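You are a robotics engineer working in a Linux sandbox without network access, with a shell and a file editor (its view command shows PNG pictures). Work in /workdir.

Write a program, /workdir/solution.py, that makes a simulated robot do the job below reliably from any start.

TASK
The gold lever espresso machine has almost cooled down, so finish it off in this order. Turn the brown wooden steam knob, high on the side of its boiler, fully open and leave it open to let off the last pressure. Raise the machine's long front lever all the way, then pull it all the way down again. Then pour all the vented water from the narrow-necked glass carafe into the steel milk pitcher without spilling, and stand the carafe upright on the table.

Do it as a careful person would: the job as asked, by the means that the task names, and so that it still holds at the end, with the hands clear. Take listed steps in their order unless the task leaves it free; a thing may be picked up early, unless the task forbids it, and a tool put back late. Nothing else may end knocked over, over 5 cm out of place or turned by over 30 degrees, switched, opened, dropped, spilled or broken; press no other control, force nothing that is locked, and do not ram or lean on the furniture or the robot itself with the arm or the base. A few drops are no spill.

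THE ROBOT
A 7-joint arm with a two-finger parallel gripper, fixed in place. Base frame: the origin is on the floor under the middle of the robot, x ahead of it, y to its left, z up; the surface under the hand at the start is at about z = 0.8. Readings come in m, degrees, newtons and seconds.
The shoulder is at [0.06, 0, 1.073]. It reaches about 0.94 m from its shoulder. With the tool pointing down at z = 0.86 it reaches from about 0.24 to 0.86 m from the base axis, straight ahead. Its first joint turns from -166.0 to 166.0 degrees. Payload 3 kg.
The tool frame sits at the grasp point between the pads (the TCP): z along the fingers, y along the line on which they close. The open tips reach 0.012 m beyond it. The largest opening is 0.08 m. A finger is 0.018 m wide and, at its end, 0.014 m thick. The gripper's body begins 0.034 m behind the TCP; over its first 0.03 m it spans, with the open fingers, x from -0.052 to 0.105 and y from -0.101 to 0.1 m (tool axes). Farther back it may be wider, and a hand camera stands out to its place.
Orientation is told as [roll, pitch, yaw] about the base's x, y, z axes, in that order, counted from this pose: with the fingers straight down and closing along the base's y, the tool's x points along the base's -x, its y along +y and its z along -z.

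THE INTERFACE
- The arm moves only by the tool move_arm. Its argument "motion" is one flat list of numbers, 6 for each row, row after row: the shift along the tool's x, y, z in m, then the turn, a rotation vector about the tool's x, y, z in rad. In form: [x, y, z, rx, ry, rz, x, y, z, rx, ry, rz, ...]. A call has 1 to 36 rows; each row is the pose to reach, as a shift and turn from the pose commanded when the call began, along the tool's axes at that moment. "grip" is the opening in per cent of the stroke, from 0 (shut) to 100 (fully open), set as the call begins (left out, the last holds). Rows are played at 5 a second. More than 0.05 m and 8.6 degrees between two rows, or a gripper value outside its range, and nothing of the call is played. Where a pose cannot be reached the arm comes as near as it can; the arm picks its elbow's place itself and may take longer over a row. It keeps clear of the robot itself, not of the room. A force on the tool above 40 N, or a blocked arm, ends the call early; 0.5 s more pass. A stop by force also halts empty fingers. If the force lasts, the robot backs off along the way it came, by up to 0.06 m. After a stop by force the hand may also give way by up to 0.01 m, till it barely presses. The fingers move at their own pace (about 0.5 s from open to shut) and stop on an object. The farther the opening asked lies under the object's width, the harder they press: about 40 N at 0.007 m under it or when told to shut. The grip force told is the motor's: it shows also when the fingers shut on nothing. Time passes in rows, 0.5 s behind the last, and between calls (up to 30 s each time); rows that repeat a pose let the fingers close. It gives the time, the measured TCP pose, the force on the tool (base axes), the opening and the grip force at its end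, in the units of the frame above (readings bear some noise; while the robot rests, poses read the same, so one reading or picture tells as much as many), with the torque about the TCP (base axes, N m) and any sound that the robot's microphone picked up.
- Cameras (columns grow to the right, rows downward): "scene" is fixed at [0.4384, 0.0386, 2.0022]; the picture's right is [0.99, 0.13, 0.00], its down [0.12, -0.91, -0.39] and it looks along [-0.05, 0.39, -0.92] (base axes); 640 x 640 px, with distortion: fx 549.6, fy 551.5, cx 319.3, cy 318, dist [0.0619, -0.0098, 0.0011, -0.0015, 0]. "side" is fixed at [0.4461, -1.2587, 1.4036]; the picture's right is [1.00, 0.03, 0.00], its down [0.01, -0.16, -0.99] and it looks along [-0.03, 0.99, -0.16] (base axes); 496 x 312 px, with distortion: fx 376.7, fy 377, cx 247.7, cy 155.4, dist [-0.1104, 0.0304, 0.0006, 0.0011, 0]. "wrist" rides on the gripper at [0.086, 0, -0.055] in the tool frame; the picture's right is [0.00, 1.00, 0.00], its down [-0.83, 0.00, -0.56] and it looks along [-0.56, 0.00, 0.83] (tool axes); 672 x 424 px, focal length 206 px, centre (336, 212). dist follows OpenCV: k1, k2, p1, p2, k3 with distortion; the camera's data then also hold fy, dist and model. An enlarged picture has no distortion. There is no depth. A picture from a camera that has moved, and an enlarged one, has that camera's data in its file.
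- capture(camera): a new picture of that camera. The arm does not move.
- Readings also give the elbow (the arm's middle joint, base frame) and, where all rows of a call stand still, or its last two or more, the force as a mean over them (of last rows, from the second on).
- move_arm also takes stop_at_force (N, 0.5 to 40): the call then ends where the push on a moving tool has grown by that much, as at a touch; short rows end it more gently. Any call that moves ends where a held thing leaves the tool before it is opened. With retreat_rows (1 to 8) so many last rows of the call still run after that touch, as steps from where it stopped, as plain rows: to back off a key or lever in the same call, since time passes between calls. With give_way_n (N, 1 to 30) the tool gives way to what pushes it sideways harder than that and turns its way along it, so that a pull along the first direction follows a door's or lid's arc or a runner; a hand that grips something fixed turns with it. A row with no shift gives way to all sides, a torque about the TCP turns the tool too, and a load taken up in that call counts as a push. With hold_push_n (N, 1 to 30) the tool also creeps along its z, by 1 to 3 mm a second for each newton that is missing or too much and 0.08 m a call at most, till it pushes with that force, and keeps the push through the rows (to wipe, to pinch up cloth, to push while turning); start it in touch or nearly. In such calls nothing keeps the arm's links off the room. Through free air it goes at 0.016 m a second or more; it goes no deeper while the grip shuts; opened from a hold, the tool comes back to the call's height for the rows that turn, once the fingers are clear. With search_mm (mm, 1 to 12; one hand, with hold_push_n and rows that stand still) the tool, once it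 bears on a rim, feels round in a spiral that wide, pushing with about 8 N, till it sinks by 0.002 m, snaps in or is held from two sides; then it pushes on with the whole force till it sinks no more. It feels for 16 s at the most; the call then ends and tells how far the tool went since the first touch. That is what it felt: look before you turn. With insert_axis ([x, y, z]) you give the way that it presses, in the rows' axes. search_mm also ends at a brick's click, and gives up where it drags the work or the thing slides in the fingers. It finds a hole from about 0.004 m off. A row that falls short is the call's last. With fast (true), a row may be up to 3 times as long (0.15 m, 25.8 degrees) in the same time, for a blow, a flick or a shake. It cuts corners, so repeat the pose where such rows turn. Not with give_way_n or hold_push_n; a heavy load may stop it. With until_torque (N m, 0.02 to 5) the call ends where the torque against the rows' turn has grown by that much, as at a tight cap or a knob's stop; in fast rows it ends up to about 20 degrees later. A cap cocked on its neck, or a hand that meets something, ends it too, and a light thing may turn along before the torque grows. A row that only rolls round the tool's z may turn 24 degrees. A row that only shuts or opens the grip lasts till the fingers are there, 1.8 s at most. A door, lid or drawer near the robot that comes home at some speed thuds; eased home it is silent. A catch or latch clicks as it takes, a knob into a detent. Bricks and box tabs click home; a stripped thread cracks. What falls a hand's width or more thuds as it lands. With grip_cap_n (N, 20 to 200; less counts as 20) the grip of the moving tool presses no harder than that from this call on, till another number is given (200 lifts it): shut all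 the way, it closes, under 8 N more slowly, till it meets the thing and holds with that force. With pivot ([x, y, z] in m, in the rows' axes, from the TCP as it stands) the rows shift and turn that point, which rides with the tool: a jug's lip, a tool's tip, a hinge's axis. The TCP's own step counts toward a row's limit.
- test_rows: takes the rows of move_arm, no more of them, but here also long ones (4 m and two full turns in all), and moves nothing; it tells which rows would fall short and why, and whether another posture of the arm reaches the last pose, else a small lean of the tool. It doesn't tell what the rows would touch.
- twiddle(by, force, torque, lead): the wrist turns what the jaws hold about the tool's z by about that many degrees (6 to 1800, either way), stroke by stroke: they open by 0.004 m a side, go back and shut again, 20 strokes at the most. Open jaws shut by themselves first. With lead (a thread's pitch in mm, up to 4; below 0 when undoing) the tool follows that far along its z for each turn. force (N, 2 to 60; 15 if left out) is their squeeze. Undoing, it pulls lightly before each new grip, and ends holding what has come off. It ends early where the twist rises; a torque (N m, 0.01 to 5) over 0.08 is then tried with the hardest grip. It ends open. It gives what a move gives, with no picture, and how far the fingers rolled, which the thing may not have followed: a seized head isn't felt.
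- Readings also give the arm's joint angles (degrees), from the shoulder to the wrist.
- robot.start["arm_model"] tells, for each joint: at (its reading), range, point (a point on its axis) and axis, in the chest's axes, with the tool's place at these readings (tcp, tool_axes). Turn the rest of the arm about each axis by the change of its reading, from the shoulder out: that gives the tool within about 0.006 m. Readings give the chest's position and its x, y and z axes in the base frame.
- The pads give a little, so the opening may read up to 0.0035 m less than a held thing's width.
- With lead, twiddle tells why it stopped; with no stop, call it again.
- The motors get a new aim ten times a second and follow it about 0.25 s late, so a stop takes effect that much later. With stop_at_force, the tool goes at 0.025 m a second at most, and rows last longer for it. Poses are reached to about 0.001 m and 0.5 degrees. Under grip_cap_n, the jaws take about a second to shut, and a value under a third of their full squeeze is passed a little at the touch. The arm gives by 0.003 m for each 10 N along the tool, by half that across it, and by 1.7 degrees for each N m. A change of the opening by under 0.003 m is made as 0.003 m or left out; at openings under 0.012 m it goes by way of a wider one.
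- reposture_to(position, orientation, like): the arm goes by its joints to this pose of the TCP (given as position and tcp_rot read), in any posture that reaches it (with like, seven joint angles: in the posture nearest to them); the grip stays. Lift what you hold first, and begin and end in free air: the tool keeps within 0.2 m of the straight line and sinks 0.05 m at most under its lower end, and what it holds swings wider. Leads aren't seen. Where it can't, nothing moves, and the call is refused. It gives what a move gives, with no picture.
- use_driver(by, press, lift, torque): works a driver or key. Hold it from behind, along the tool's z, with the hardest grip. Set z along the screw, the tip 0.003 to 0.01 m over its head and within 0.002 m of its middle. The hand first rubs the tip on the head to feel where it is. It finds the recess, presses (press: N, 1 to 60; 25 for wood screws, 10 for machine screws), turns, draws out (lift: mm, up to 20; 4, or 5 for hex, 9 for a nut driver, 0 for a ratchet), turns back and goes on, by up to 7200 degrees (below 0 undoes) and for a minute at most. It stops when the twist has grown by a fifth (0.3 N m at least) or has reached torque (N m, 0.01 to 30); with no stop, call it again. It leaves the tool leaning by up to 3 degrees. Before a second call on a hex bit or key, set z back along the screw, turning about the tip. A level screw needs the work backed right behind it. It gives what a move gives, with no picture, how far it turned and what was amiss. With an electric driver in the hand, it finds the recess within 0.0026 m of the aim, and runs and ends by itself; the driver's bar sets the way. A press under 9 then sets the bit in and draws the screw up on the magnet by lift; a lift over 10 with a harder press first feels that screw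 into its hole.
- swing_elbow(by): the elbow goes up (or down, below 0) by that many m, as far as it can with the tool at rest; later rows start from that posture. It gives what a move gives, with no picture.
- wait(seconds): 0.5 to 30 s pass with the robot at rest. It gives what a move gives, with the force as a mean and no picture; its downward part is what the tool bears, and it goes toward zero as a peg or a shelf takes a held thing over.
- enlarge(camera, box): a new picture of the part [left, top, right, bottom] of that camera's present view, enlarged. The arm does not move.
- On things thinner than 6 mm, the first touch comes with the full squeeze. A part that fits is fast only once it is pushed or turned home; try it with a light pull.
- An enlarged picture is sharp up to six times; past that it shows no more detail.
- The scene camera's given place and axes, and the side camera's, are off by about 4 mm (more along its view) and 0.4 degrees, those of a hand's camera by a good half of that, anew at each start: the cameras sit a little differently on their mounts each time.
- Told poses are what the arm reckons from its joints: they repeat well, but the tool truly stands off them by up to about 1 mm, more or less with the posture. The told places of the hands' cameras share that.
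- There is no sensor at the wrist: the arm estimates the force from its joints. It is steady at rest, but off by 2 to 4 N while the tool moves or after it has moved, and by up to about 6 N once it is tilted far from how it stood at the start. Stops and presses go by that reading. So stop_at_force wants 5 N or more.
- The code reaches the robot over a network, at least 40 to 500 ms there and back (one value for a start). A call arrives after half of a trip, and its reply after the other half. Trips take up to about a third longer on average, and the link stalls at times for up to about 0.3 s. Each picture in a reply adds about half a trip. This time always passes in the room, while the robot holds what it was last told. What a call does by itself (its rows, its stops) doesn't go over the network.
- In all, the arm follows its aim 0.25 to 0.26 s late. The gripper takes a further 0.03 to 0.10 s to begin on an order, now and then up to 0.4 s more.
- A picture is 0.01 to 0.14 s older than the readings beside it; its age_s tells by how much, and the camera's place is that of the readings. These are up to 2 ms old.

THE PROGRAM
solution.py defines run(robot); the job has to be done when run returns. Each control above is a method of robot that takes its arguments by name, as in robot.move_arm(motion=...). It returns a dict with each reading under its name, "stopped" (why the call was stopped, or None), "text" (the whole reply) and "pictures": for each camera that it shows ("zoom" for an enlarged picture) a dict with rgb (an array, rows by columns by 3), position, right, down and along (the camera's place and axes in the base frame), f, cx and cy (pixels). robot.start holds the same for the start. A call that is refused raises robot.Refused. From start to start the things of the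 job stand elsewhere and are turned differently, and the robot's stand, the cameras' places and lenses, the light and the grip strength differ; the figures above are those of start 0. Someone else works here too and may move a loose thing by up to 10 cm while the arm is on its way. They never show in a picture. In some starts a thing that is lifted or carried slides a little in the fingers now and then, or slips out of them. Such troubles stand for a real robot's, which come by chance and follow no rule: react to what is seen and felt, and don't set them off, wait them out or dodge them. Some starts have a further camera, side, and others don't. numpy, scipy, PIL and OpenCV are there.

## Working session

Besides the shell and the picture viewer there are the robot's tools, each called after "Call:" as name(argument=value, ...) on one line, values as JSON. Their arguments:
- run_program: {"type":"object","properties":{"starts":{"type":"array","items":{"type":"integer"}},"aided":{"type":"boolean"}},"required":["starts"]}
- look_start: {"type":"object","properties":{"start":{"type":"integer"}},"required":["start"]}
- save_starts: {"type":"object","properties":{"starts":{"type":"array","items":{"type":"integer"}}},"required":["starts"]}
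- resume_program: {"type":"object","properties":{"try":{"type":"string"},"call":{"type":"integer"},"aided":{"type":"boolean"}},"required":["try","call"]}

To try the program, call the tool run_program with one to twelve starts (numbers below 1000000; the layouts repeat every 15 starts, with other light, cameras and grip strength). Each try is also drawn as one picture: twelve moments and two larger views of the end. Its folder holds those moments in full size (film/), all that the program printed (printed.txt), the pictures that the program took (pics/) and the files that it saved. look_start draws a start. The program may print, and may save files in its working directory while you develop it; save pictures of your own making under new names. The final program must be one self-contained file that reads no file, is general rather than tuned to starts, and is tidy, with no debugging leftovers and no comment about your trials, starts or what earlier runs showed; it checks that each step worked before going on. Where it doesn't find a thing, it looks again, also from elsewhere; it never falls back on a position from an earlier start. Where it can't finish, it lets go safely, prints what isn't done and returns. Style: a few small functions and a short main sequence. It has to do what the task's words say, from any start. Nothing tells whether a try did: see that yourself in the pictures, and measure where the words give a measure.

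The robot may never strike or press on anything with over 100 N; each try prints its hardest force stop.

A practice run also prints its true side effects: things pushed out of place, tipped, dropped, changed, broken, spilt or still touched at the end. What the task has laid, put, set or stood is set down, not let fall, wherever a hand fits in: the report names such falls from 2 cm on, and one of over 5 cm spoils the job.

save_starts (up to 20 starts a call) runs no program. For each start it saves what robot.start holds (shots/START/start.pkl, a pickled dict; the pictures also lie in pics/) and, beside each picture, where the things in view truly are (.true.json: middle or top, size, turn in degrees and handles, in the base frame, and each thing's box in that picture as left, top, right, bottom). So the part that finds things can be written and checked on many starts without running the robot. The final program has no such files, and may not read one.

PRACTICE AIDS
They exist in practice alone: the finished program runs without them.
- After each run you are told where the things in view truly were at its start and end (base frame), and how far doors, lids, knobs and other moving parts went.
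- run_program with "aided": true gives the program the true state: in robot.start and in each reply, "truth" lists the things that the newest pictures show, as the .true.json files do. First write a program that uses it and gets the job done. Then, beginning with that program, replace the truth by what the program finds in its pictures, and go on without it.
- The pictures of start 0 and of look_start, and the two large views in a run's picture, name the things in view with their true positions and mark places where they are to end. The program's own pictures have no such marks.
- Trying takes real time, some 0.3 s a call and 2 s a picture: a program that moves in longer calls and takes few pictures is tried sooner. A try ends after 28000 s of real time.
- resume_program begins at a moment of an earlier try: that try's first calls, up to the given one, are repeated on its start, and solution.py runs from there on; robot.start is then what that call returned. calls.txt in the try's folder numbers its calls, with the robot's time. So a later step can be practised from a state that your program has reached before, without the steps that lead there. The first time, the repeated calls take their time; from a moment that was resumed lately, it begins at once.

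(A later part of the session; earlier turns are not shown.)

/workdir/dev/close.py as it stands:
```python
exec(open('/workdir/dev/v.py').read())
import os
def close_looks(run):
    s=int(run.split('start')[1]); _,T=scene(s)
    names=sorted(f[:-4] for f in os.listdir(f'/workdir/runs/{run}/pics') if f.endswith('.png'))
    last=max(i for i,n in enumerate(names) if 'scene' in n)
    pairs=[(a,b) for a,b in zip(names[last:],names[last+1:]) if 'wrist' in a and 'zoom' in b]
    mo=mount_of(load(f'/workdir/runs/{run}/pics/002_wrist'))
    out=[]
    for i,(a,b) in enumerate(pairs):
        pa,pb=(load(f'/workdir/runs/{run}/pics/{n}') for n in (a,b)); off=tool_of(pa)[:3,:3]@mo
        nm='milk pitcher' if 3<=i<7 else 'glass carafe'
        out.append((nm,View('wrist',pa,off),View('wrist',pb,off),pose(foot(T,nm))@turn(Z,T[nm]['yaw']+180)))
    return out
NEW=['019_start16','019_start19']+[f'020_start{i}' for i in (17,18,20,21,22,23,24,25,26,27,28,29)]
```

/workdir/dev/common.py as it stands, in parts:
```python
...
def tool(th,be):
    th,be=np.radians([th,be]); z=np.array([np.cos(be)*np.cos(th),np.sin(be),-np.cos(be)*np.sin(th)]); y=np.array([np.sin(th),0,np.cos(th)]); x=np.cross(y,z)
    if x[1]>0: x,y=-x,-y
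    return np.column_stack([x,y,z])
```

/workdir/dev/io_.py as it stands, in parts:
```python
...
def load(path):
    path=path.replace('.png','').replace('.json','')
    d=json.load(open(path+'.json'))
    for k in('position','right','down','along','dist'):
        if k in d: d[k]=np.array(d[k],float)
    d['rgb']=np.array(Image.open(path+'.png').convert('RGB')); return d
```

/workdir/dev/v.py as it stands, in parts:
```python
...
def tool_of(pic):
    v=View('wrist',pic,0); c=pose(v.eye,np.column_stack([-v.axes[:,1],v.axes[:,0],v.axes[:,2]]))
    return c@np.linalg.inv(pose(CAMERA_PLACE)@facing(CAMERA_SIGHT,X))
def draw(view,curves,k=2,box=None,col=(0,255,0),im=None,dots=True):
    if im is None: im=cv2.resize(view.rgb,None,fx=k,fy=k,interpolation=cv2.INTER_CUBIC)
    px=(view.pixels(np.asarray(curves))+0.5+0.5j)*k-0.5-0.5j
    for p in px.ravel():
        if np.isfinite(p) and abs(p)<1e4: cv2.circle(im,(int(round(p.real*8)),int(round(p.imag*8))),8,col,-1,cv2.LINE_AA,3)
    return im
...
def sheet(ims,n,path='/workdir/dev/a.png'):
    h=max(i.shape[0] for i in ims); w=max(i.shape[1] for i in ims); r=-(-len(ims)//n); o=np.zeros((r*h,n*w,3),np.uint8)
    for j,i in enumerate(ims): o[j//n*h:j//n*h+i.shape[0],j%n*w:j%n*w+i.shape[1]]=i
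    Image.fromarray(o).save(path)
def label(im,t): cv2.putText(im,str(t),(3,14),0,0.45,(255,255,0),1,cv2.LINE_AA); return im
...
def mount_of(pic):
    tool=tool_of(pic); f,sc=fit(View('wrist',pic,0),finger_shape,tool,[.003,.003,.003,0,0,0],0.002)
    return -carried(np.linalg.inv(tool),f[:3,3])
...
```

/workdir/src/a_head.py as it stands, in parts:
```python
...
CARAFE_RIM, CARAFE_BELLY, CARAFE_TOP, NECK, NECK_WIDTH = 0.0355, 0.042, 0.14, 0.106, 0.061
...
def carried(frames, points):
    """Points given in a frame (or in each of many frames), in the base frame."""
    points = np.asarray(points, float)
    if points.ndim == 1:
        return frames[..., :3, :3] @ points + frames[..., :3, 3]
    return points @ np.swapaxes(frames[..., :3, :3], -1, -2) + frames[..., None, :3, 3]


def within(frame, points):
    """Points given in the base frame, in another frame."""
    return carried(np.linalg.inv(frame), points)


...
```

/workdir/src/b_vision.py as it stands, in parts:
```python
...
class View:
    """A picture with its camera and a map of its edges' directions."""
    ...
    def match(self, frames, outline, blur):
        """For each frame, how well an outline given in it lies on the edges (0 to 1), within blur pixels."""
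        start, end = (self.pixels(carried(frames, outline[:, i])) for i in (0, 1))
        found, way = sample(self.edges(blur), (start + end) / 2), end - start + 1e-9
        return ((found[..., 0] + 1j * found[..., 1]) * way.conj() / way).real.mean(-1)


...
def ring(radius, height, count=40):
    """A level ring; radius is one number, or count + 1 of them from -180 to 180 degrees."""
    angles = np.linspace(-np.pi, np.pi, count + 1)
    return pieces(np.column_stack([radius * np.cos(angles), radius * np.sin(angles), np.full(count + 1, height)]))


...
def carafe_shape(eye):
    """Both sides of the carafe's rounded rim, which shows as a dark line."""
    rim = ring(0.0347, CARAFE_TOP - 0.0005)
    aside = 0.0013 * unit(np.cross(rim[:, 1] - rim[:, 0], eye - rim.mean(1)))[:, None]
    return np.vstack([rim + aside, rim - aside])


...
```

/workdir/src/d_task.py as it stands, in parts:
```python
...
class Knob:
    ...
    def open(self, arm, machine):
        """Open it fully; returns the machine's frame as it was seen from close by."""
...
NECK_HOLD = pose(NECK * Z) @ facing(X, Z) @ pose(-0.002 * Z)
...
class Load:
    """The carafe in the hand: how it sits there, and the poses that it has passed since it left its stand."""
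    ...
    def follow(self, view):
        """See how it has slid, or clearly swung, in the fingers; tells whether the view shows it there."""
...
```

Call:
run_program(starts=[105,106,107,108,109,110,111,112,113,114,115,116], aided=false)

```text
start 105: the program ran to its end; ended at 329 s after 219 calls; force stops 0; side effects: none; picture: runs/029_start105/film.png
truly, at the start (base frame, m): steam knob middle [0.636, 0.707, 1.028], turned to 0.0 degrees (shut 0.0, open 120.0); brew lever middle [0.337, 0.578, 1.048], turned to -0.0 degrees (shut 0.0, open 62.0); glass carafe middle [0.342, 0.166, 0.871], turned -41.0 degrees; milk pitcher middle [0.593, 0.491, 0.847], turned -101.0 degrees; wooden table top [0.812, 0.176, 0.8], turned -45.0 degrees
truly, at the end (base frame, m): steam knob middle [0.637, 0.707, 1.028], turned to 120.0 degrees (shut 0.0, open 120.0); brew lever middle [0.338, 0.577, 1.048], turned to -0.0 degrees (shut 0.0, open 62.0); glass carafe middle [0.34, 0.162, 0.871], turned -32.0 degrees; milk pitcher middle [0.593, 0.491, 0.847], turned -101.0 degrees; wooden table top [0.812, 0.176, 0.8], turned -45.0 degrees; espresso cup middle [0.4, 0.344, 0.828], turned -135.0 degrees; espresso cup middle [0.347, 0.418, 0.828], turned 155.0 degrees
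truly, parts that move: steam knob turns from 0 (shut) to 120 (open) degrees: 0 at the start, 0 to 120 on the way, 120 at the end; brew lever turns from 0 (shut) to 62 (open) degrees: -0 at the start, -0 to 62 on the way, -0 at the end; piston rod slides from 0 (shut) to 36 (open) mm: -0 at the start, -0 to 33.5 on the way, -0 at the end; gauge needle turns from 0 (shut) to 270 (open) degrees: 7.5 at the start, 7.5 to 7.5 on the way, 7.5 at the end; steam wand turns from 0 (shut) to 55 (open) degrees: -0 at the start, -0 to -0 on the way, -0 at the end; boiler switch turns from 0 (shut) to 50 (open) degrees: -0 at the start, -0 to -0 on the way, -0 at the end; dial turns from 0 (shut) to 355 (open) degrees: 0 at the start, 0 to 0 on the way, 0 at the end; basket box lid turns from 0 (shut) to 150 (open) degrees: -0 at the start, -0 to -0 on the way, -0 at the end

start 106: the program ran to its end; ended at 401 s after 222 calls; force stops 0; side effects: none; picture: runs/029_start106/film.png
truly, at the start (base frame, m): steam knob middle [0.636, 0.707, 1.028], turned to 0.0 degrees (shut 0.0, open 120.0); brew lever middle [0.337, 0.578, 1.048], turned to -0.0 degrees (shut 0.0, open 62.0); glass carafe middle [0.348, 0.091, 0.871], turned 16.0 degrees; milk pitcher middle [0.587, 0.491, 0.847], turned -56.0 degrees; wooden table top [0.812, 0.176, 0.8], turned -45.0 degrees
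truly, at the end (base frame, m): steam knob middle [0.637, 0.707, 1.028], turned to 119.9 degrees (shut 0.0, open 120.0); brew lever middle [0.338, 0.577, 1.048], turned to 0.0 degrees (shut 0.0, open 62.0); glass carafe middle [0.347, 0.092, 0.871], turned 16.0 degrees; milk pitcher middle [0.587, 0.491, 0.847], turned -56.0 degrees; wooden table top [0.812, 0.176, 0.8], turned -45.0 degrees; basket box lid middle [0.562, 0.153, 0.864], turned to -0.0 degrees (shut 0.0, open 150.0); basket box middle [0.562, 0.158, 0.832], turned 177.0 degrees
truly, parts that move: steam knob turns from 0 (shut) to 120 (open) degrees: 0 at the start, 0 to 120 on the way, 119.9 at the end; brew lever turns from 0 (shut) to 62 (open) degrees: -0 at the start, -0 to 62 on the way, 0 at the end; piston rod slides from 0 (shut) to 36 (open) mm: -0 at the start, -0 to 33.5 on the way, 0 at the end; gauge needle turns from 0 (shut) to 270 (open) degrees: 7.5 at the start, 6.4 to 7.5 on the way, 6.4 at the end; steam wand turns from 0 (shut) to 55 (open) degrees: -0 at the start, -0 to -0 on the way, -0 at the end; dial turns from 0 (shut) to 355 (open) degrees: 0 at the start, 0 to 0 on the way, 0 at the end; basket box lid turns from 0 (shut) to 150 (open) degrees: -0 at the start, -0 to -0 on the way, -0 at the end

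start 107: the program ran to its end; ended at 331 s after 218 calls; force stops 0; side effects: none; picture: runs/029_start107/film.png
truly, at the start (base frame, m): steam knob middle [0.636, 0.707, 1.028], turned to 0.0 degrees (shut 0.0, open 120.0); brew lever middle [0.337, 0.578, 1.048], turned to -0.0 degrees (shut 0.0, open 62.0); glass carafe middle [0.351, 0.096, 0.871], turned -45.0 degrees; milk pitcher middle [0.546, 0.45, 0.847], turned -23.0 degrees; wooden table top [0.812, 0.176, 0.8], turned -45.0 degrees
truly, at the end (base frame, m): steam knob middle [0.636, 0.707, 1.028], turned to 120.0 degrees (shut 0.0, open 120.0); brew lever middle [0.337, 0.577, 1.048], turned to -0.0 degrees (shut 0.0, open 62.0); glass carafe middle [0.349, 0.097, 0.871], turned -45.0 degrees; milk pitcher middle [0.546, 0.45, 0.847], turned -23.0 degrees; wooden table top [0.812, 0.176, 0.8], turned -45.0 degrees; basket box lid middle [0.547, 0.138, 0.864], turned to -0.0 degrees (shut 0.0, open 150.0); basket box middle [0.547, 0.143, 0.832], turned 177.0 degrees
truly, parts that move: steam knob turns from 0 (shut) to 120 (open) degrees: 0 at the start, 0 to 120 on the way, 120 at the end; brew lever turns from 0 (shut) to 62 (open) degrees: -0 at the start, -0 to 62 on the way, -0 at the end; piston rod slides from 0 (shut) to 36 (open) mm: -0 at the start, -0 to 33.5 on the way, -0 at the end; gauge needle turns from 0 (shut) to 270 (open) degrees: 7.5 at the start, 7.5 to 7.5 on the way, 7.5 at the end; steam wand turns from 0 (shut) to 55 (open) degrees: -0 at the start, -0 to -0 on the way, -0 at the end; dial turns from 0 (shut) to 355 (open) degrees: 0 at the start, 0 to 0 on the way, 0 at the end; basket box lid turns from 0 (shut) to 150 (open)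 degrees: -0 at the start, -0 to -0 on the way, -0 at the end

start 108: the program ran to its end; ended at 378 s after 226 calls; force stops 0; side effects: none; picture: runs/029_start108/film.png
truly, at the start (base frame, m): steam knob middle [0.672, 0.672, 1.028], turned to 0.0 degrees (shut 0.0, open 120.0); brew lever middle [0.373, 0.542, 1.048], turned to -0.0 degrees (shut 0.0, open 62.0); glass carafe middle [0.373, 0.1, 0.871], turned 10.0 degrees; milk pitcher middle [0.688, 0.356, 0.847], turned 106.0 degrees; wooden table top [0.848, 0.141, 0.8], turned -45.0 degrees
truly, at the end (base frame, m): steam knob middle [0.672, 0.672, 1.028], turned to 120.0 degrees (shut 0.0, open 120.0); brew lever middle [0.373, 0.542, 1.048], turned to -0.0 degrees (shut 0.0, open 62.0); glass carafe middle [0.367, 0.1, 0.871], turned 6.0 degrees; milk pitcher middle [0.688, 0.356, 0.847], turned 106.0 degrees; wooden table top [0.848, 0.141, 0.8], turned -45.0 degrees; basket box lid middle [0.595, 0.116, 0.864], turned to -0.0 degrees (shut 0.0, open 150.0); espresso cup middle [0.373, 0.245, 0.828], turned -135.0 degrees; basket box middle [0.595, 0.12, 0.832], turned 177.0 degrees
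truly, parts that move: steam knob turns from 0 (shut) to 120 (open) degrees: 0 at the start, 0 to 120 on the way, 120 at the end; brew lever turns from 0 (shut) to 62 (open) degrees: -0 at the start, -0 to 62 on the way, -0 at the end; piston rod slides from 0 (shut) to 36 (open) mm: -0 at the start, -0 to 33.5 on the way, -0 at the end; gauge needle turns from 0 (shut) to 270 (open) degrees: 7.5 at the start, 7.5 to 7.5 on the way, 7.5 at the end; steam wand turns from 0 (shut) to 55 (open) degrees: -0 at the start, -0 to -0 on the way, -0 at the end; boiler switch turns from 0 (shut) to 50 (open) degrees: -0 at the start, -0 to -0 on the way, -0 at the end; dial turns from 0 (shut) to 355 (open) degrees: 0 at the start, 0 to 0 on the way, 0 at the end; basket box lid turns from 0 (shut) to 150 (open) degrees: -0 at the start, -0 to -0 on the way, -0 at the end

start 109: the program ran to its end; ended at 296 s after 198 calls; force stops 0; side effects: none; picture: runs/029_start109/film.png
truly, at the start (base frame, m): steam knob middle [0.95, 0.05, 1.028], turned to 0.0 degrees (shut 0.0, open 120.0); brew lever middle [0.647, 0.17, 1.048], turned to -0.0 degrees (shut 0.0, open 62.0); glass carafe middle [0.431, -0.152, 0.871], turned 87.0 degrees; milk pitcher middle [0.602, 0.024, 0.847], turned -168.0 degrees; wooden table top [0.699, -0.45, 0.8], turned -90.0 degrees
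truly, at the end (base frame, m): steam knob middle [0.95, 0.05, 1.028], turned to 120.0 degrees (shut 0.0, open 120.0); brew lever middle [0.647, 0.17, 1.049], turned to 0.1 degrees (shut 0.0, open 62.0); glass carafe middle [0.428, -0.151, 0.871], turned 87.0 degrees; milk pitcher middle [0.602, 0.024, 0.847], turned -168.0 degrees; basket box lid middle [0.501, -0.289, 0.864], turned to -0.0 degrees (shut 0.0, open 150.0); basket box middle [0.504, -0.286, 0.832], turned 132.0 degrees; espresso cup middle [0.435, -0.04, 0.828], turned 180.0 degrees; espresso cup middle [0.45, 0.05, 0.828], turned 110.0 degrees
truly, parts that move: steam knob turns from 0 (shut) to 120 (open) degrees: 0 at the start, 0 to 120 on the way, 120 at the end; brew lever turns from 0 (shut) to 62 (open) degrees: -0 at the start, -0 to 62 on the way, 0.1 at the end; piston rod slides from 0 (shut) to 36 (open) mm: -0 at the start, -0 to 33.5 on the way, 0.1 at the end; gauge needle turns from 0 (shut) to 270 (open) degrees: 7.5 at the start, 0.3 to 7.5 on the way, 0.3 at the end; steam wand turns from 0 (shut) to 55 (open) degrees: -0 at the start, -0 to -0 on the way, -0 at the end; boiler switch turns from 0 (shut) to 50 (open) degrees: -0 at the start, -0 to -0 on the way, -0 at the end; dial turns from 0 (shut) to 355 (open) degrees: 0 at the start, 0 to 0 on the way, 0 at the end; basket box lid turns from 0 (shut) to 150 (open) degrees: -0 at the start, -0 to -0 on the way, -0 at the end

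start 110: the program ran to its end; ended at 383 s after 216 calls; force stops 0; side effects: none; picture: runs/029_start110/film.png
truly, at the start (base frame, m): steam knob middle [0.707, 0.636, 1.028], turned to 0.0 degrees (shut 0.0, open 120.0); brew lever middle [0.408, 0.507, 1.048], turned to -0.0 degrees (shut 0.0, open 62.0); glass carafe middle [0.464, 0.106, 0.871], turned 104.0 degrees; milk pitcher middle [0.719, 0.535, 0.847], turned -164.0 degrees; wooden table top [0.883, 0.105, 0.8], turned -45.0 degrees
truly, at the end (base frame, m): steam knob middle [0.708, 0.637, 1.028], turned to 120.0 degrees (shut 0.0, open 120.0); brew lever middle [0.41, 0.506, 1.048], turned to -0.0 degrees (shut 0.0, open 62.0); glass carafe middle [0.464, 0.108, 0.871], turned 99.0 degrees; milk pitcher middle [0.719, 0.535, 0.847], turned -164.0 degrees; wooden table top [0.883, 0.105, 0.8], turned -45.0 degrees; basket box lid middle [0.682, 0.132, 0.864], turned to -0.0 degrees (shut 0.0, open 150.0); basket box middle [0.682, 0.136, 0.832], turned 177.0 degrees; espresso cup middle [0.46, 0.262, 0.828], turned -135.0 degrees
truly, parts that move: steam knob turns from 0 (shut) to 120 (open) degrees: 0 at the start, 0 to 120 on the way, 120 at the end; brew lever turns from 0 (shut) to 62 (open) degrees: -0 at the start, -0 to 62 on the way, -0 at the end; piston rod slides from 0 (shut) to 36 (open) mm: -0 at the start, -0 to 33.5 on the way, -0 at the end; gauge needle turns from 0 (shut) to 270 (open) degrees: 7.5 at the start, 6.4 to 7.5 on the way, 6.4 at the end; steam wand turns from 0 (shut) to 55 (open) degrees: -0 at the start, -0 to -0 on the way, -0 at the end; boiler switch turns from 0 (shut) to 50 (open) degrees: -0 at the start, -0 to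 -0 on the way, -0 at the end; dial turns from 0 (shut) to 355 (open) degrees: 0 at the start, 0 to 0 on the way, 0 at the end; basket box lid turns from 0 (shut) to 150 (open) degrees: -0 at the start, -0 to -0 on the way, -0 at the end

start 111: the program ran to its end; ended at 283 s after 171 calls; force stops 0; side effects: none; picture: runs/029_start111/film.png
truly, at the start (base frame, m): steam knob middle [0.9, 0.0, 1.028], turned to 0.0 degrees (shut 0.0, open 120.0); brew lever middle [0.597, 0.12, 1.048], turned to -0.0 degrees (shut 0.0, open 62.0); glass carafe middle [0.362, -0.36, 0.871], turned 26.0 degrees; milk pitcher middle [0.601, -0.176, 0.847], turned -93.0 degrees; wooden table top [0.649, -0.5, 0.8], turned -90.0 degrees
truly, at the end (base frame, m): steam knob middle [0.9, 0.0, 1.028], turned to 120.0 degrees (shut 0.0, open 120.0); brew lever middle [0.597, 0.12, 1.048], turned to -0.0 degrees (shut 0.0, open 62.0); glass carafe middle [0.364, -0.358, 0.871], turned 26.0 degrees; milk pitcher middle [0.601, -0.176, 0.847], turned -93.0 degrees; wooden table top [0.649, -0.5, 0.8], turned -90.0 degrees; basket box lid middle [0.547, -0.339, 0.864], turned to -0.0 degrees (shut 0.0, open 150.0)
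truly, parts that move: steam knob turns from 0 (shut) to 120 (open) degrees: 0 at the start, 0 to 120 on the way, 120 at the end; brew lever turns from 0 (shut) to 62 (open) degrees: -0 at the start, -0 to 62 on the way, -0 at the end; piston rod slides from 0 (shut) to 36 (open) mm: -0 at the start, -0 to 33.5 on the way, -0 at the end; gauge needle turns from 0 (shut) to 270 (open) degrees: 7.5 at the start, 7.5 to 7.5 on the way, 7.5 at the end; steam wand turns from 0 (shut) to 55 (open) degrees: -0 at the start, -0 to -0 on the way, -0 at the end; boiler switch turns from 0 (shut) to 50 (open) degrees: -0 at the start, -0 to -0 on the way, -0 at the end; dial turns from 0 (shut) to 355 (open) degrees: 0 at the start, 0 to 0 on the way, 0 at the end; basket box lid turns from 0 (shut) to 150 (open) degrees: -0 at the start, -0 to -0 on the way, -0 at the end

start 112: the program ran to its end; ended at 363 s after 219 calls; force stops 0; side effects: none; picture: runs/029_start112/film.png
truly, at the start (base frame, m): steam knob middle [0.636, 0.707, 1.028], turned to 0.0 degrees (shut 0.0, open 120.0); brew lever middle [0.337, 0.578, 1.048], turned to -0.0 degrees (shut 0.0, open 62.0); glass carafe middle [0.472, 0.266, 0.871], turned -13.0 degrees; milk pitcher middle [0.762, 0.434, 0.847], turned 33.0 degrees; wooden table top [0.812, 0.176, 0.8], turned -45.0 degrees
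truly, at the end (base frame, m): steam knob middle [0.636, 0.707, 1.028], turned to 120.0 degrees (shut 0.0, open 120.0); brew lever middle [0.337, 0.577, 1.048], turned to 0.0 degrees (shut 0.0, open 62.0); glass carafe middle [0.47, 0.268, 0.871], turned -14.0 degrees; milk pitcher middle [0.762, 0.434, 0.847], turned 33.0 degrees; wooden table top [0.812, 0.176, 0.8], turned -45.0 degrees; basket box lid middle [0.691, 0.283, 0.864], turned to -0.0 degrees (shut 0.0, open 150.0); basket box middle [0.692, 0.287, 0.832], turned 177.0 degrees; espresso cup middle [0.469, 0.412, 0.828], turned -135.0 degrees
truly, parts that move: steam knob turns from 0 (shut) to 120 (open) degrees: 0 at the start, 0 to 120 on the way, 120 at the end; brew lever turns from 0 (shut) to 62 (open) degrees: -0 at the start, -0 to 62 on the way, 0 at the end; piston rod slides from 0 (shut) to 36 (open) mm: -0 at the start, -0 to 33.5 on the way, 0 at the end; gauge needle turns from 0 (shut) to 270 (open) degrees: 7.5 at the start, 6.4 to 7.5 on the way, 6.4 at the end; steam wand turns from 0 (shut) to 55 (open) degrees: -0 at the start, -0 to -0 on the way, -0 at the end; dial turns from 0 (shut) to 355 (open) degrees: 0 at the start, 0 to 0 on the way, 0 at the end; basket box lid turns from 0 (shut) to 150 (open) degrees: -0 at the start, -0 to -0 on the way, -0 at the end

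start 113: the program ran to its end; ended at 309 s after 210 calls; force stops 0; side effects: none; picture: runs/029_start113/film.png
truly, at the start (base frame, m): steam knob middle [0.742, -0.601, 1.028], turned to 0.0 degrees (shut 0.0, open 120.0); brew lever middle [0.613, -0.302, 1.048], turned to -0.0 degrees (shut 0.0, open 62.0); glass carafe middle [0.163, -0.315, 0.871], turned -114.0 degrees; milk pitcher middle [0.454, -0.609, 0.847], turned -75.0 degrees; wooden table top [0.211, -0.777, 0.8], turned -135.0 degrees
truly, at the end (base frame, m): steam knob middle [0.743, -0.601, 1.028], turned to 120.0 degrees (shut 0.0, open 120.0); brew lever middle [0.613, -0.302, 1.048], turned to -0.0 degrees (shut 0.0, open 62.0); glass carafe middle [0.164, -0.314, 0.871], turned -113.0 degrees; milk pitcher middle [0.454, -0.609, 0.847], turned -75.0 degrees; wooden table top [0.211, -0.777, 0.8], turned -135.0 degrees; basket box lid middle [0.187, -0.524, 0.864], turned to -0.0 degrees (shut 0.0, open 150.0); basket box middle [0.191, -0.525, 0.832], turned 87.0 degrees; espresso cup middle [0.317, -0.303, 0.828], turned 135.0 degrees
truly, parts that move: steam knob turns from 0 (shut) to 120 (open) degrees: 0 at the start, 0 to 120 on the way, 120 at the end; brew lever turns from 0 (shut) to 62 (open) degrees: -0 at the start, -0 to 62 on the way, -0 at the end; piston rod slides from 0 (shut) to 36 (open) mm: -0 at the start, -0 to 33.5 on the way, -0 at the end; gauge needle turns from 0 (shut) to 270 (open) degrees: 7.5 at the start, 7.5 to 7.5 on the way, 7.5 at the end; steam wand turns from 0 (shut) to 55 (open) degrees: -0 at the start, -0 to -0 on the way, -0 at the end; dial turns from 0 (shut) to 355 (open) degrees: 0 at the start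, 0 to 0 on the way, 0 at the end; basket box lid turns from 0 (shut) to 150 (open) degrees: -0 at the start, -0 to -0 on the way, -0 at the end

start 114: the program ran to its end; ended at 408 s after 217 calls; force stops 0; side effects: none; picture: runs/029_start114/film.png
truly, at the start (base frame, m): steam knob middle [0.636, 0.707, 1.028], turned to 0.0 degrees (shut 0.0, open 120.0); brew lever middle [0.337, 0.578, 1.048], turned to -0.0 degrees (shut 0.0, open 62.0); glass carafe middle [0.174, 0.269, 0.871], turned -98.0 degrees; milk pitcher middle [0.586, 0.487, 0.847], turned 131.0 degrees; wooden table top [0.812, 0.176, 0.8], turned -45.0 degrees
truly, at the end (base frame, m): steam knob middle [0.636, 0.707, 1.028], turned to 120.0 degrees (shut 0.0, open 120.0); brew lever middle [0.337, 0.577, 1.048], turned to 0.0 degrees (shut 0.0, open 62.0); glass carafe middle [0.169, 0.265, 0.871], turned -97.0 degrees; milk pitcher middle [0.586, 0.487, 0.847], turned 131.0 degrees; wooden table top [0.812, 0.176, 0.8], turned -45.0 degrees; espresso cup middle [0.375, 0.319, 0.828], turned -135.0 degrees; espresso cup middle [0.322, 0.394, 0.828], turned 155.0 degrees
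truly, parts that move: steam knob turns from 0 (shut) to 120 (open) degrees: 0 at the start, 0 to 120 on the way, 120 at the end; brew lever turns from 0 (shut) to 62 (open) degrees: -0 at the start, -0 to 62 on the way, 0 at the end; piston rod slides from 0 (shut) to 36 (open) mm: -0 at the start, -0 to 33.5 on the way, 0 at the end; gauge needle turns from 0 (shut) to 270 (open) degrees: 7.5 at the start, 7.5 to 7.5 on the way, 7.5 at the end; steam wand turns from 0 (shut) to 55 (open) degrees: -0 at the start, -0 to -0 on the way, -0 at the end; boiler switch turns from 0 (shut) to 50 (open) degrees: -0 at the start, -0 to -0 on the way, -0 at the end; dial turns from 0 (shut) to 355 (open) degrees: 0 at the start, 0 to 0 on the way, 0 at the end; basket box lid turns from 0 (shut) to 150 (open) degrees: -0 at the start, -0 to -0 on the way, -0 at the end

start 115: the program ran to its end; ended at 342 s after 226 calls; force stops 0; side effects: none; picture: runs/029_start115/film.png
truly, at the start (base frame, m): steam knob middle [0.707, -0.636, 1.028], turned to 0.0 degrees (shut 0.0, open 120.0); brew lever middle [0.578, -0.337, 1.048], turned to -0.0 degrees (shut 0.0, open 62.0); glass carafe middle [0.056, -0.424, 0.871], turned 124.0 degrees; milk pitcher middle [0.469, -0.725, 0.847], turned -112.0 degrees; wooden table top [0.176, -0.812, 0.8], turned -135.0 degrees
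truly, at the end (base frame, m): steam knob middle [0.707, -0.636, 1.028], turned to 120.0 degrees (shut 0.0, open 120.0); brew lever middle [0.577, -0.337, 1.048], turned to -0.0 degrees (shut 0.0, open 62.0); glass carafe middle [0.06, -0.421, 0.871], turned 127.0 degrees; milk pitcher middle [0.469, -0.725, 0.847], turned -112.0 degrees; wooden table top [0.176, -0.812, 0.8], turned -135.0 degrees
truly, parts that move: steam knob turns from 0 (shut) to 120 (open) degrees: 0 at the start, 0 to 120 on the way, 120 at the end; brew lever turns from 0 (shut) to 62 (open) degrees: -0 at the start, -0 to 62 on the way, -0 at the end; piston rod slides from 0 (shut) to 36 (open) mm: -0 at the start, -0 to 33.5 on the way, -0 at the end; gauge needle turns from 0 (shut) to 270 (open) degrees: 7.5 at the start, 7.5 to 7.5 on the way, 7.5 at the end; steam wand turns from 0 (shut) to 55 (open) degrees: -0 at the start, -0 to -0 on the way, -0 at the end; boiler switch turns from 0 (shut) to 50 (open) degrees: -0 at the start, -0 to -0 on the way, -0 at the end; dial turns from 0 (shut) to 355 (open) degrees: 0 at the start, 0 to 0 on the way, 0 at the end; basket box lid turns from 0 (shut) to 150 (open) degrees: -0 at the start, -0 to -0 on the way, -0 at the end

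start 116: the program ran to its end; ended at 331 s after 216 calls; force stops 0; side effects: none; picture: runs/029_start116/film.png
truly, at the start (base frame, m): steam knob middle [0.636, 0.707, 1.028], turned to 0.0 degrees (shut 0.0, open 120.0); brew lever middle [0.337, 0.578, 1.048], turned to -0.0 degrees (shut 0.0, open 62.0); glass carafe middle [0.23, 0.361, 0.871], turned 173.0 degrees; milk pitcher middle [0.719, 0.454, 0.847], turned 100.0 degrees; wooden table top [0.812, 0.176, 0.8], turned -45.0 degrees
truly, at the end (base frame, m): steam knob middle [0.637, 0.708, 1.028], turned to 120.0 degrees (shut 0.0, open 120.0); brew lever middle [0.339, 0.577, 1.048], turned to 0.0 degrees (shut 0.0, open 62.0); glass carafe middle [0.227, 0.363, 0.871], turned 172.0 degrees; milk pitcher middle [0.719, 0.454, 0.847], turned 100.0 degrees; wooden table top [0.812, 0.176, 0.8], turned -45.0 degrees; espresso cup middle [0.346, 0.418, 0.828], turned 155.0 degrees; espresso cup middle [0.4, 0.343, 0.828], turned -135.0 degrees
truly, parts that move: steam knob turns from 0 (shut) to 120 (open) degrees: 0 at the start, 0 to 120 on the way, 120 at the end; brew lever turns from 0 (shut) to 62 (open) degrees: -0 at the start, -0 to 62 on the way, 0 at the end; piston rod slides from 0 (shut) to 36 (open) mm: -0 at the start, -0 to 33.5 on the way, 0 at the end; gauge needle turns from 0 (shut) to 270 (open) degrees: 7.5 at the start, 7.5 to 7.5 on the way, 7.5 at the end; steam wand turns from 0 (shut) to 55 (open) degrees: -0 at the start, -0 to -0 on the way, -0 at the end; boiler switch turns from 0 (shut) to 50 (open) degrees: -0 at the start, -0 to -0 on the way, -0 at the end; dial turns from 0 (shut) to 355 (open) degrees: 0 at the start, 0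 to 0 on the way, 0 at the end; basket box lid turns from 0 (shut) to 150 (open) degrees: -0 at the start, -0 to -0 on the way, -0 at the end
```

```bash
cd /workdir; cat runs/029_*/printed.txt; cat > dev/endsheet.py <<'EOF'
import sys,glob,os,cv2,numpy as np
runs=sorted(glob.glob('/workdir/runs/'+sys.argv[1]))
rows=[]
for r in runs:
    W=sorted(glob.glob(r+'/pics/*wrist.png'))
    ims=[cv2.imread(W[i])[90:424,150:522] for i in (-16,-3,-1)]
    im=np.hstack([cv2.resize(i,(260,233),interpolation=cv2.INTER_AREA) for i in ims])
    cv2.putText(im,os.path.basename(r),(3,14),0,0.5,(0,255,255),1,cv2.LINE_AA); rows.append(im)
if len(rows)%2: rows.append(0*rows[0])
cv2.imwrite('/workdir/dev/a.png',np.vstack([np.hstack(rows[i:i+2]) for i in range(0,len(rows),2)]))
EOF
python dev/endsheet.py '029_*'
```

```text
(no output)
```

View /workdir/dev/a.png

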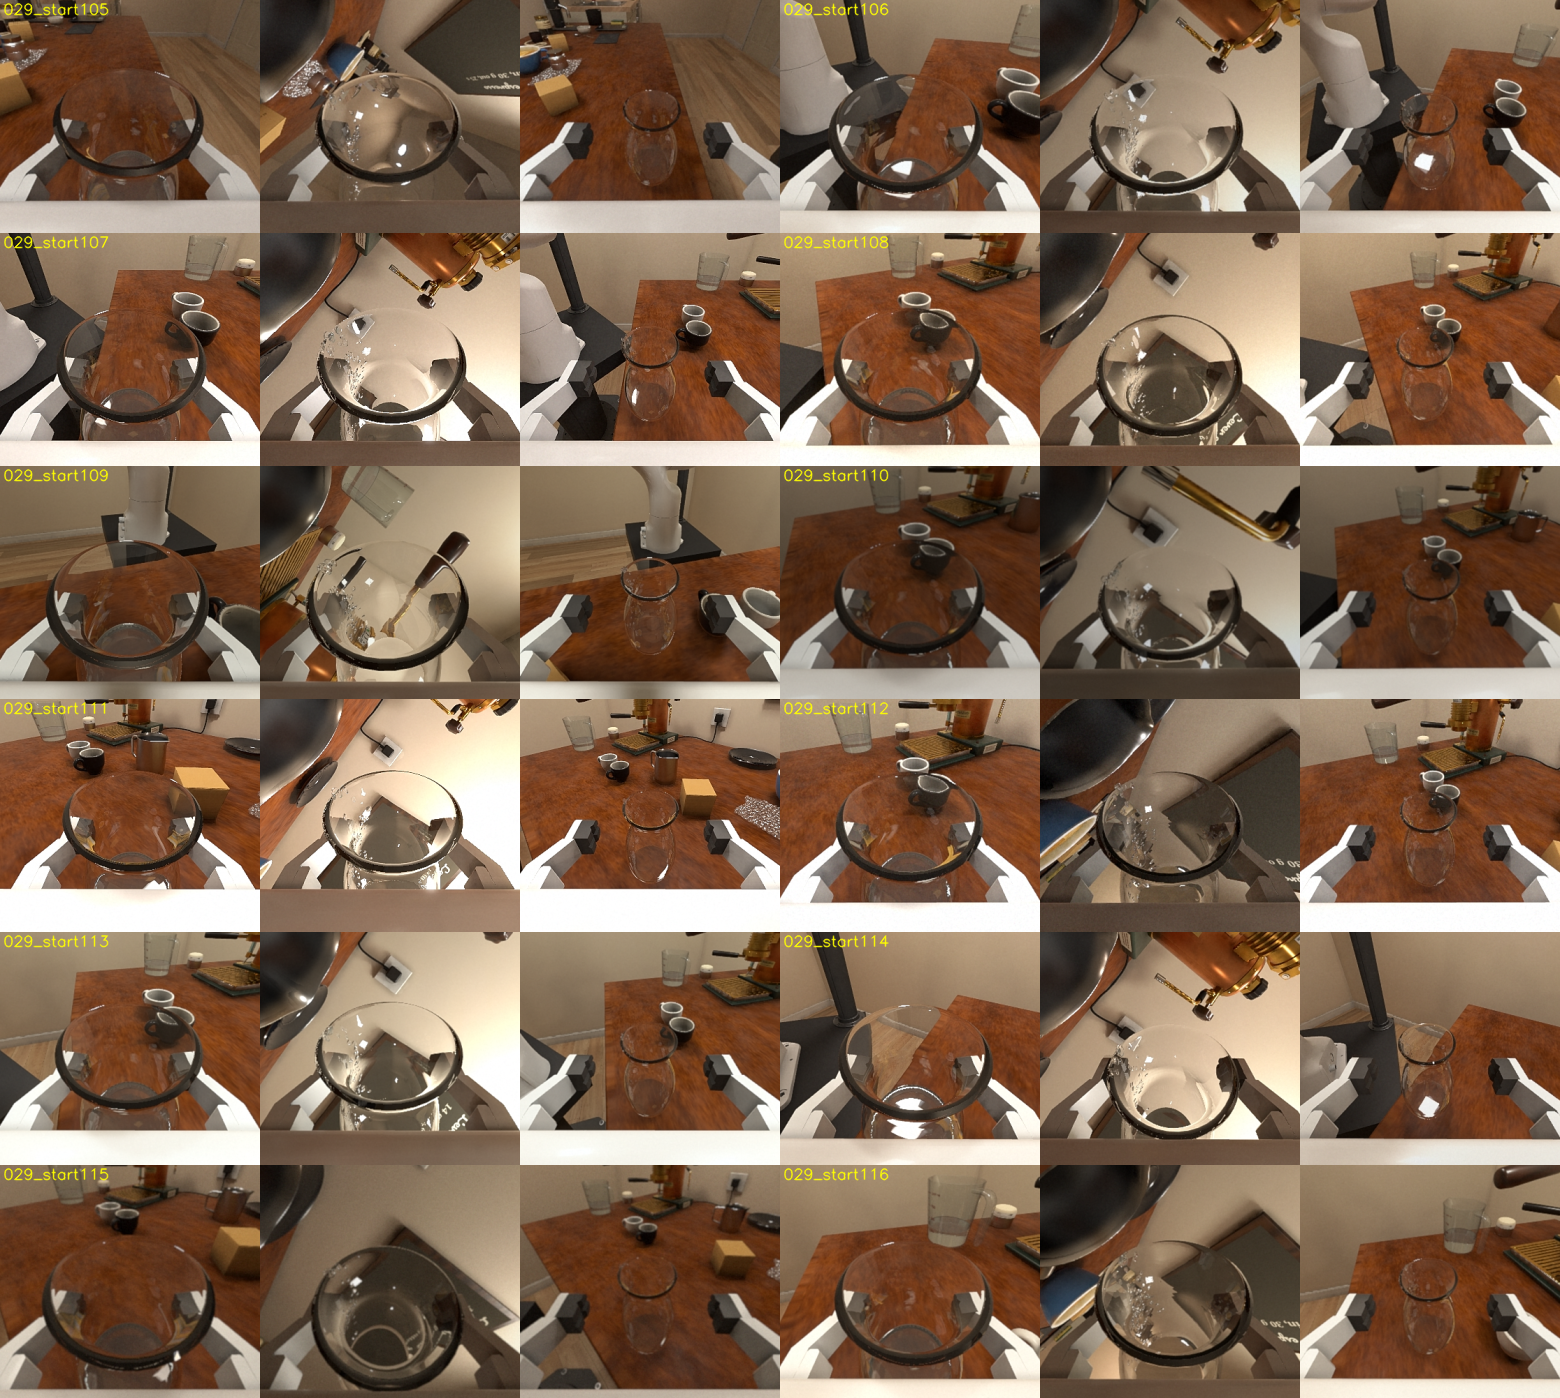

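```bash
cd /workdir; cat > dev/t7.py <<'EOF'
exec(open('/workdir/dev/close.py').read())
ims=[]
for run in sys.argv[1:]:
    names=sorted(f[:-4] for f in os.listdir(f'/workdir/runs/{run}/pics') if f.endswith('.png'))
    W=[n for n in names if 'wrist' in n][-16:-1]
    mo=mount_of(load(f'/workdir/runs/{run}/pics/002_wrist'))
    class A: pass
    a=A(); L=Load(a,None); out=[]
    for n in W:
        p=load(f'/workdir/runs/{run}/pics/{n}'); tool=tool_of(p); v=View('wrist',p,tool[:3,:3]@mo); a.measured=lambda:tool
        ok=L.follow(v); fr=tool@np.linalg.inv(L.hold)
        sc=v.match(fr,carafe_shape(within(fr,v.eye)),0.7)
        rot=np.degrees(Rotation.from_matrix((np.linalg.inv(NECK_HOLD)@L.hold)[:3,:3]).as_rotvec()[1])
        d=1000*(within(L.hold,NECK*Z)-within(NECK_HOLD,NECK*Z))
        out.append(f"{'' if ok else '!'}{sc:.2f}({d[0]:.0f},{d[2]:.0f},{rot:.0f})")
        im=draw(v,carried(fr,ring(0.0347,CARAFE_TOP).mean(1)),k=1,im=v.rgb.copy())[130:424,170:502]
        ims.append(label(np.ascontiguousarray(im),n[:3]+' '+out[-1]))
    print(run,' '.join(out))
sheet(ims[:30],5)
EOF
python dev/t7.py 029_start114 029_start115 029_start105 029_start106 029_start107 029_start108 029_start109 029_start110 029_start111 029_start112 029_start113 029_start116
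```

```text
029_start114 0.62(0,-2,-0) 0.63(1,-2,0) 0.63(-20,-1,0) 0.56(-19,-1,-0) 0.62(-19,-2,0) 0.58(-19,-2,0) 0.56(-20,-1,0) 0.61(-20,-2,-0) 0.64(-18,-2,0) 0.59(-18,-2,0) 0.56(-17,-2,-0) 0.51(-19,-2,-0) 0.48(-17,-2,-0) 0.48(-17,-2,-0) 0.62(-18,-2,-0)
029_start115 0.47(1,-2,0) 0.48(1,-2,-0) 0.51(-17,-2,-0) 0.56(-17,-1,-0) 0.51(-13,-2,-0) 0.48(-13,-2,-0) 0.48(-10,2,-8) 0.44(-10,2,-8) 0.45(-12,2,-8) 0.43(-12,2,-8) 0.44(-12,2,-8) 0.49(-12,2,-8) 0.57(-10,2,-8) 0.57(-11,2,-8) 0.37(-10,1,-8)
029_start105 0.49(1,-1,-0) 0.51(1,-1,0) 0.56(-3,-1,0) 0.61(-4,-0,0) 0.59(-3,-1,0) 0.56(-3,-1,0) 0.58(-3,-1,0) 0.62(-3,-1,0) 0.60(-4,-1,0) 0.59(-3,-1,0) 0.61(-3,-1,0) 0.61(-3,-1,0) 0.61(-3,-1,0) 0.63(-3,-1,0) 0.46(-6,-3,0)
029_start106 0.51(1,-2,-0) 0.56(1,-2,-0) 0.52(1,-2,-0) 0.62(1,-2,0) 0.62(1,-2,-0) 0.61(1,-2,-0) 0.61(1,-2,0) 0.64(1,-2,0) 0.69(1,-2,0) 0.66(1,-2,0) 0.61(1,-2,0) 0.57(1,-2,0) 0.49(1,-2,0) 0.50(1,-2,-0) 0.52(1,-2,-0)
029_start107 0.53(0,-2,0) 0.50(-0,-1,0) 0.53(-0,-1,0) 0.58(0,-2,0) 0.63(0,-2,0) 0.62(0,-2,0) 0.60(0,-2,0) 0.64(0,-2,0) 0.64(1,-2,0) 0.62(0,-2,0) 0.60(0,-2,0) 0.55(0,-2,0) 0.51(0,-2,0) 0.48(0,-2,0) 0.46(-0,-2,0)
029_start108 0.58(0,0,0) 0.64(-1,0,-0) 0.64(0,0,-0) 0.57(-5,-0,-0) 0.54(-4,-1,-0) 0.56(-4,-1,-0) 0.56(-3,-1,-0) 0.53(-4,-1,-0) 0.54(-4,-1,-0) 0.52(-4,-1,-0) 0.60(-5,-1,0) 0.60(-4,-1,-0) 0.68(-4,-1,-0) 0.71(-4,-3,-0) 0.54(-5,-2,-0)
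029_start109 0.61(1,-3,-0) 0.63(1,-3,-0) 0.63(1,-3,-0) 0.64(1,-3,0) 0.66(1,-3,0) 0.65(1,-3,-0) 0.67(1,-3,-0) 0.65(1,-3,-0) 0.63(1,-3,-0) 0.57(1,-3,-0) 0.59(1,-4,0) 0.57(0,-3,0) 0.58(1,-3,0) 0.62(1,-4,-0) 0.61(0,-4,-0)
029_start110 0.62(0,-3,-0) 0.61(-0,-3,0) 0.76(-5,-3,-0) 0.72(-5,-3,-0) 0.59(-5,-3,0) 0.64(-5,-3,0) 0.64(-5,-3,0) 0.67(-5,-3,0) 0.64(-5,-3,0) 0.55(-6,-3,0) 0.51(-6,-3,0) 0.48(-5,-3,0) 0.49(-5,-3,0) 0.48(-5,-3,0) 0.61(-7,-6,0)
029_start111 0.55(0,-2,-0) 0.59(-0,-2,0) 0.66(-0,-2,0) 0.67(-0,-2,-0) 0.62(-0,-2,-0) 0.63(-0,-2,-0) 0.61(0,-3,-0) 0.63(0,-3,-0) 0.61(-0,-2,-0) 0.64(-0,-3,-0) 0.66(0,-3,-0) 0.65(0,-3,0) 0.66(1,-3,-0) 0.74(1,-3,0) 0.58(-0,-3,0)
029_start112 0.56(1,-1,-0) 0.57(1,-1,-0) 0.62(2,-1,0) 0.50(1,-1,0) 0.59(1,-1,-0) 0.62(1,-1,-0) 0.56(1,-1,-0) 0.62(1,-1,0) 0.56(1,-1,0) 0.51(1,-2,0) 0.50(1,-1,0) 0.56(1,-2,0) 0.53(1,-2,0) 0.56(1,-2,0) 0.57(1,-2,0)
029_start113 0.61(-0,-1,-0) 0.65(0,-1,0) 0.69(1,-1,0) 0.79(0,-1,-0) 0.60(0,-1,-0) 0.60(0,-1,-0) 0.60(1,-2,0) 0.62(1,-2,-0) 0.58(0,-2,-0) 0.62(0,-2,-0) 0.62(1,-2,-0) 0.62(1,-2,-0) 0.62(1,-2,0) 0.67(1,-2,0) 0.62(0,-2,0)
029_start116 0.61(1,-3,-0) 0.61(0,-3,-0) 0.72(0,-3,-0) 0.59(0,-3,-0) 0.67(0,-3,-0) 0.63(-0,-3,0) 0.58(-0,-3,0) 0.62(1,-3,0) 0.64(1,-3,0) 0.56(1,-3,-0) 0.59(1,-3,-0) 0.60(1,-3,-0) 0.59(1,-3,-0) 0.61(1,-3,-0) 0.57(1,-3,-0)
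```

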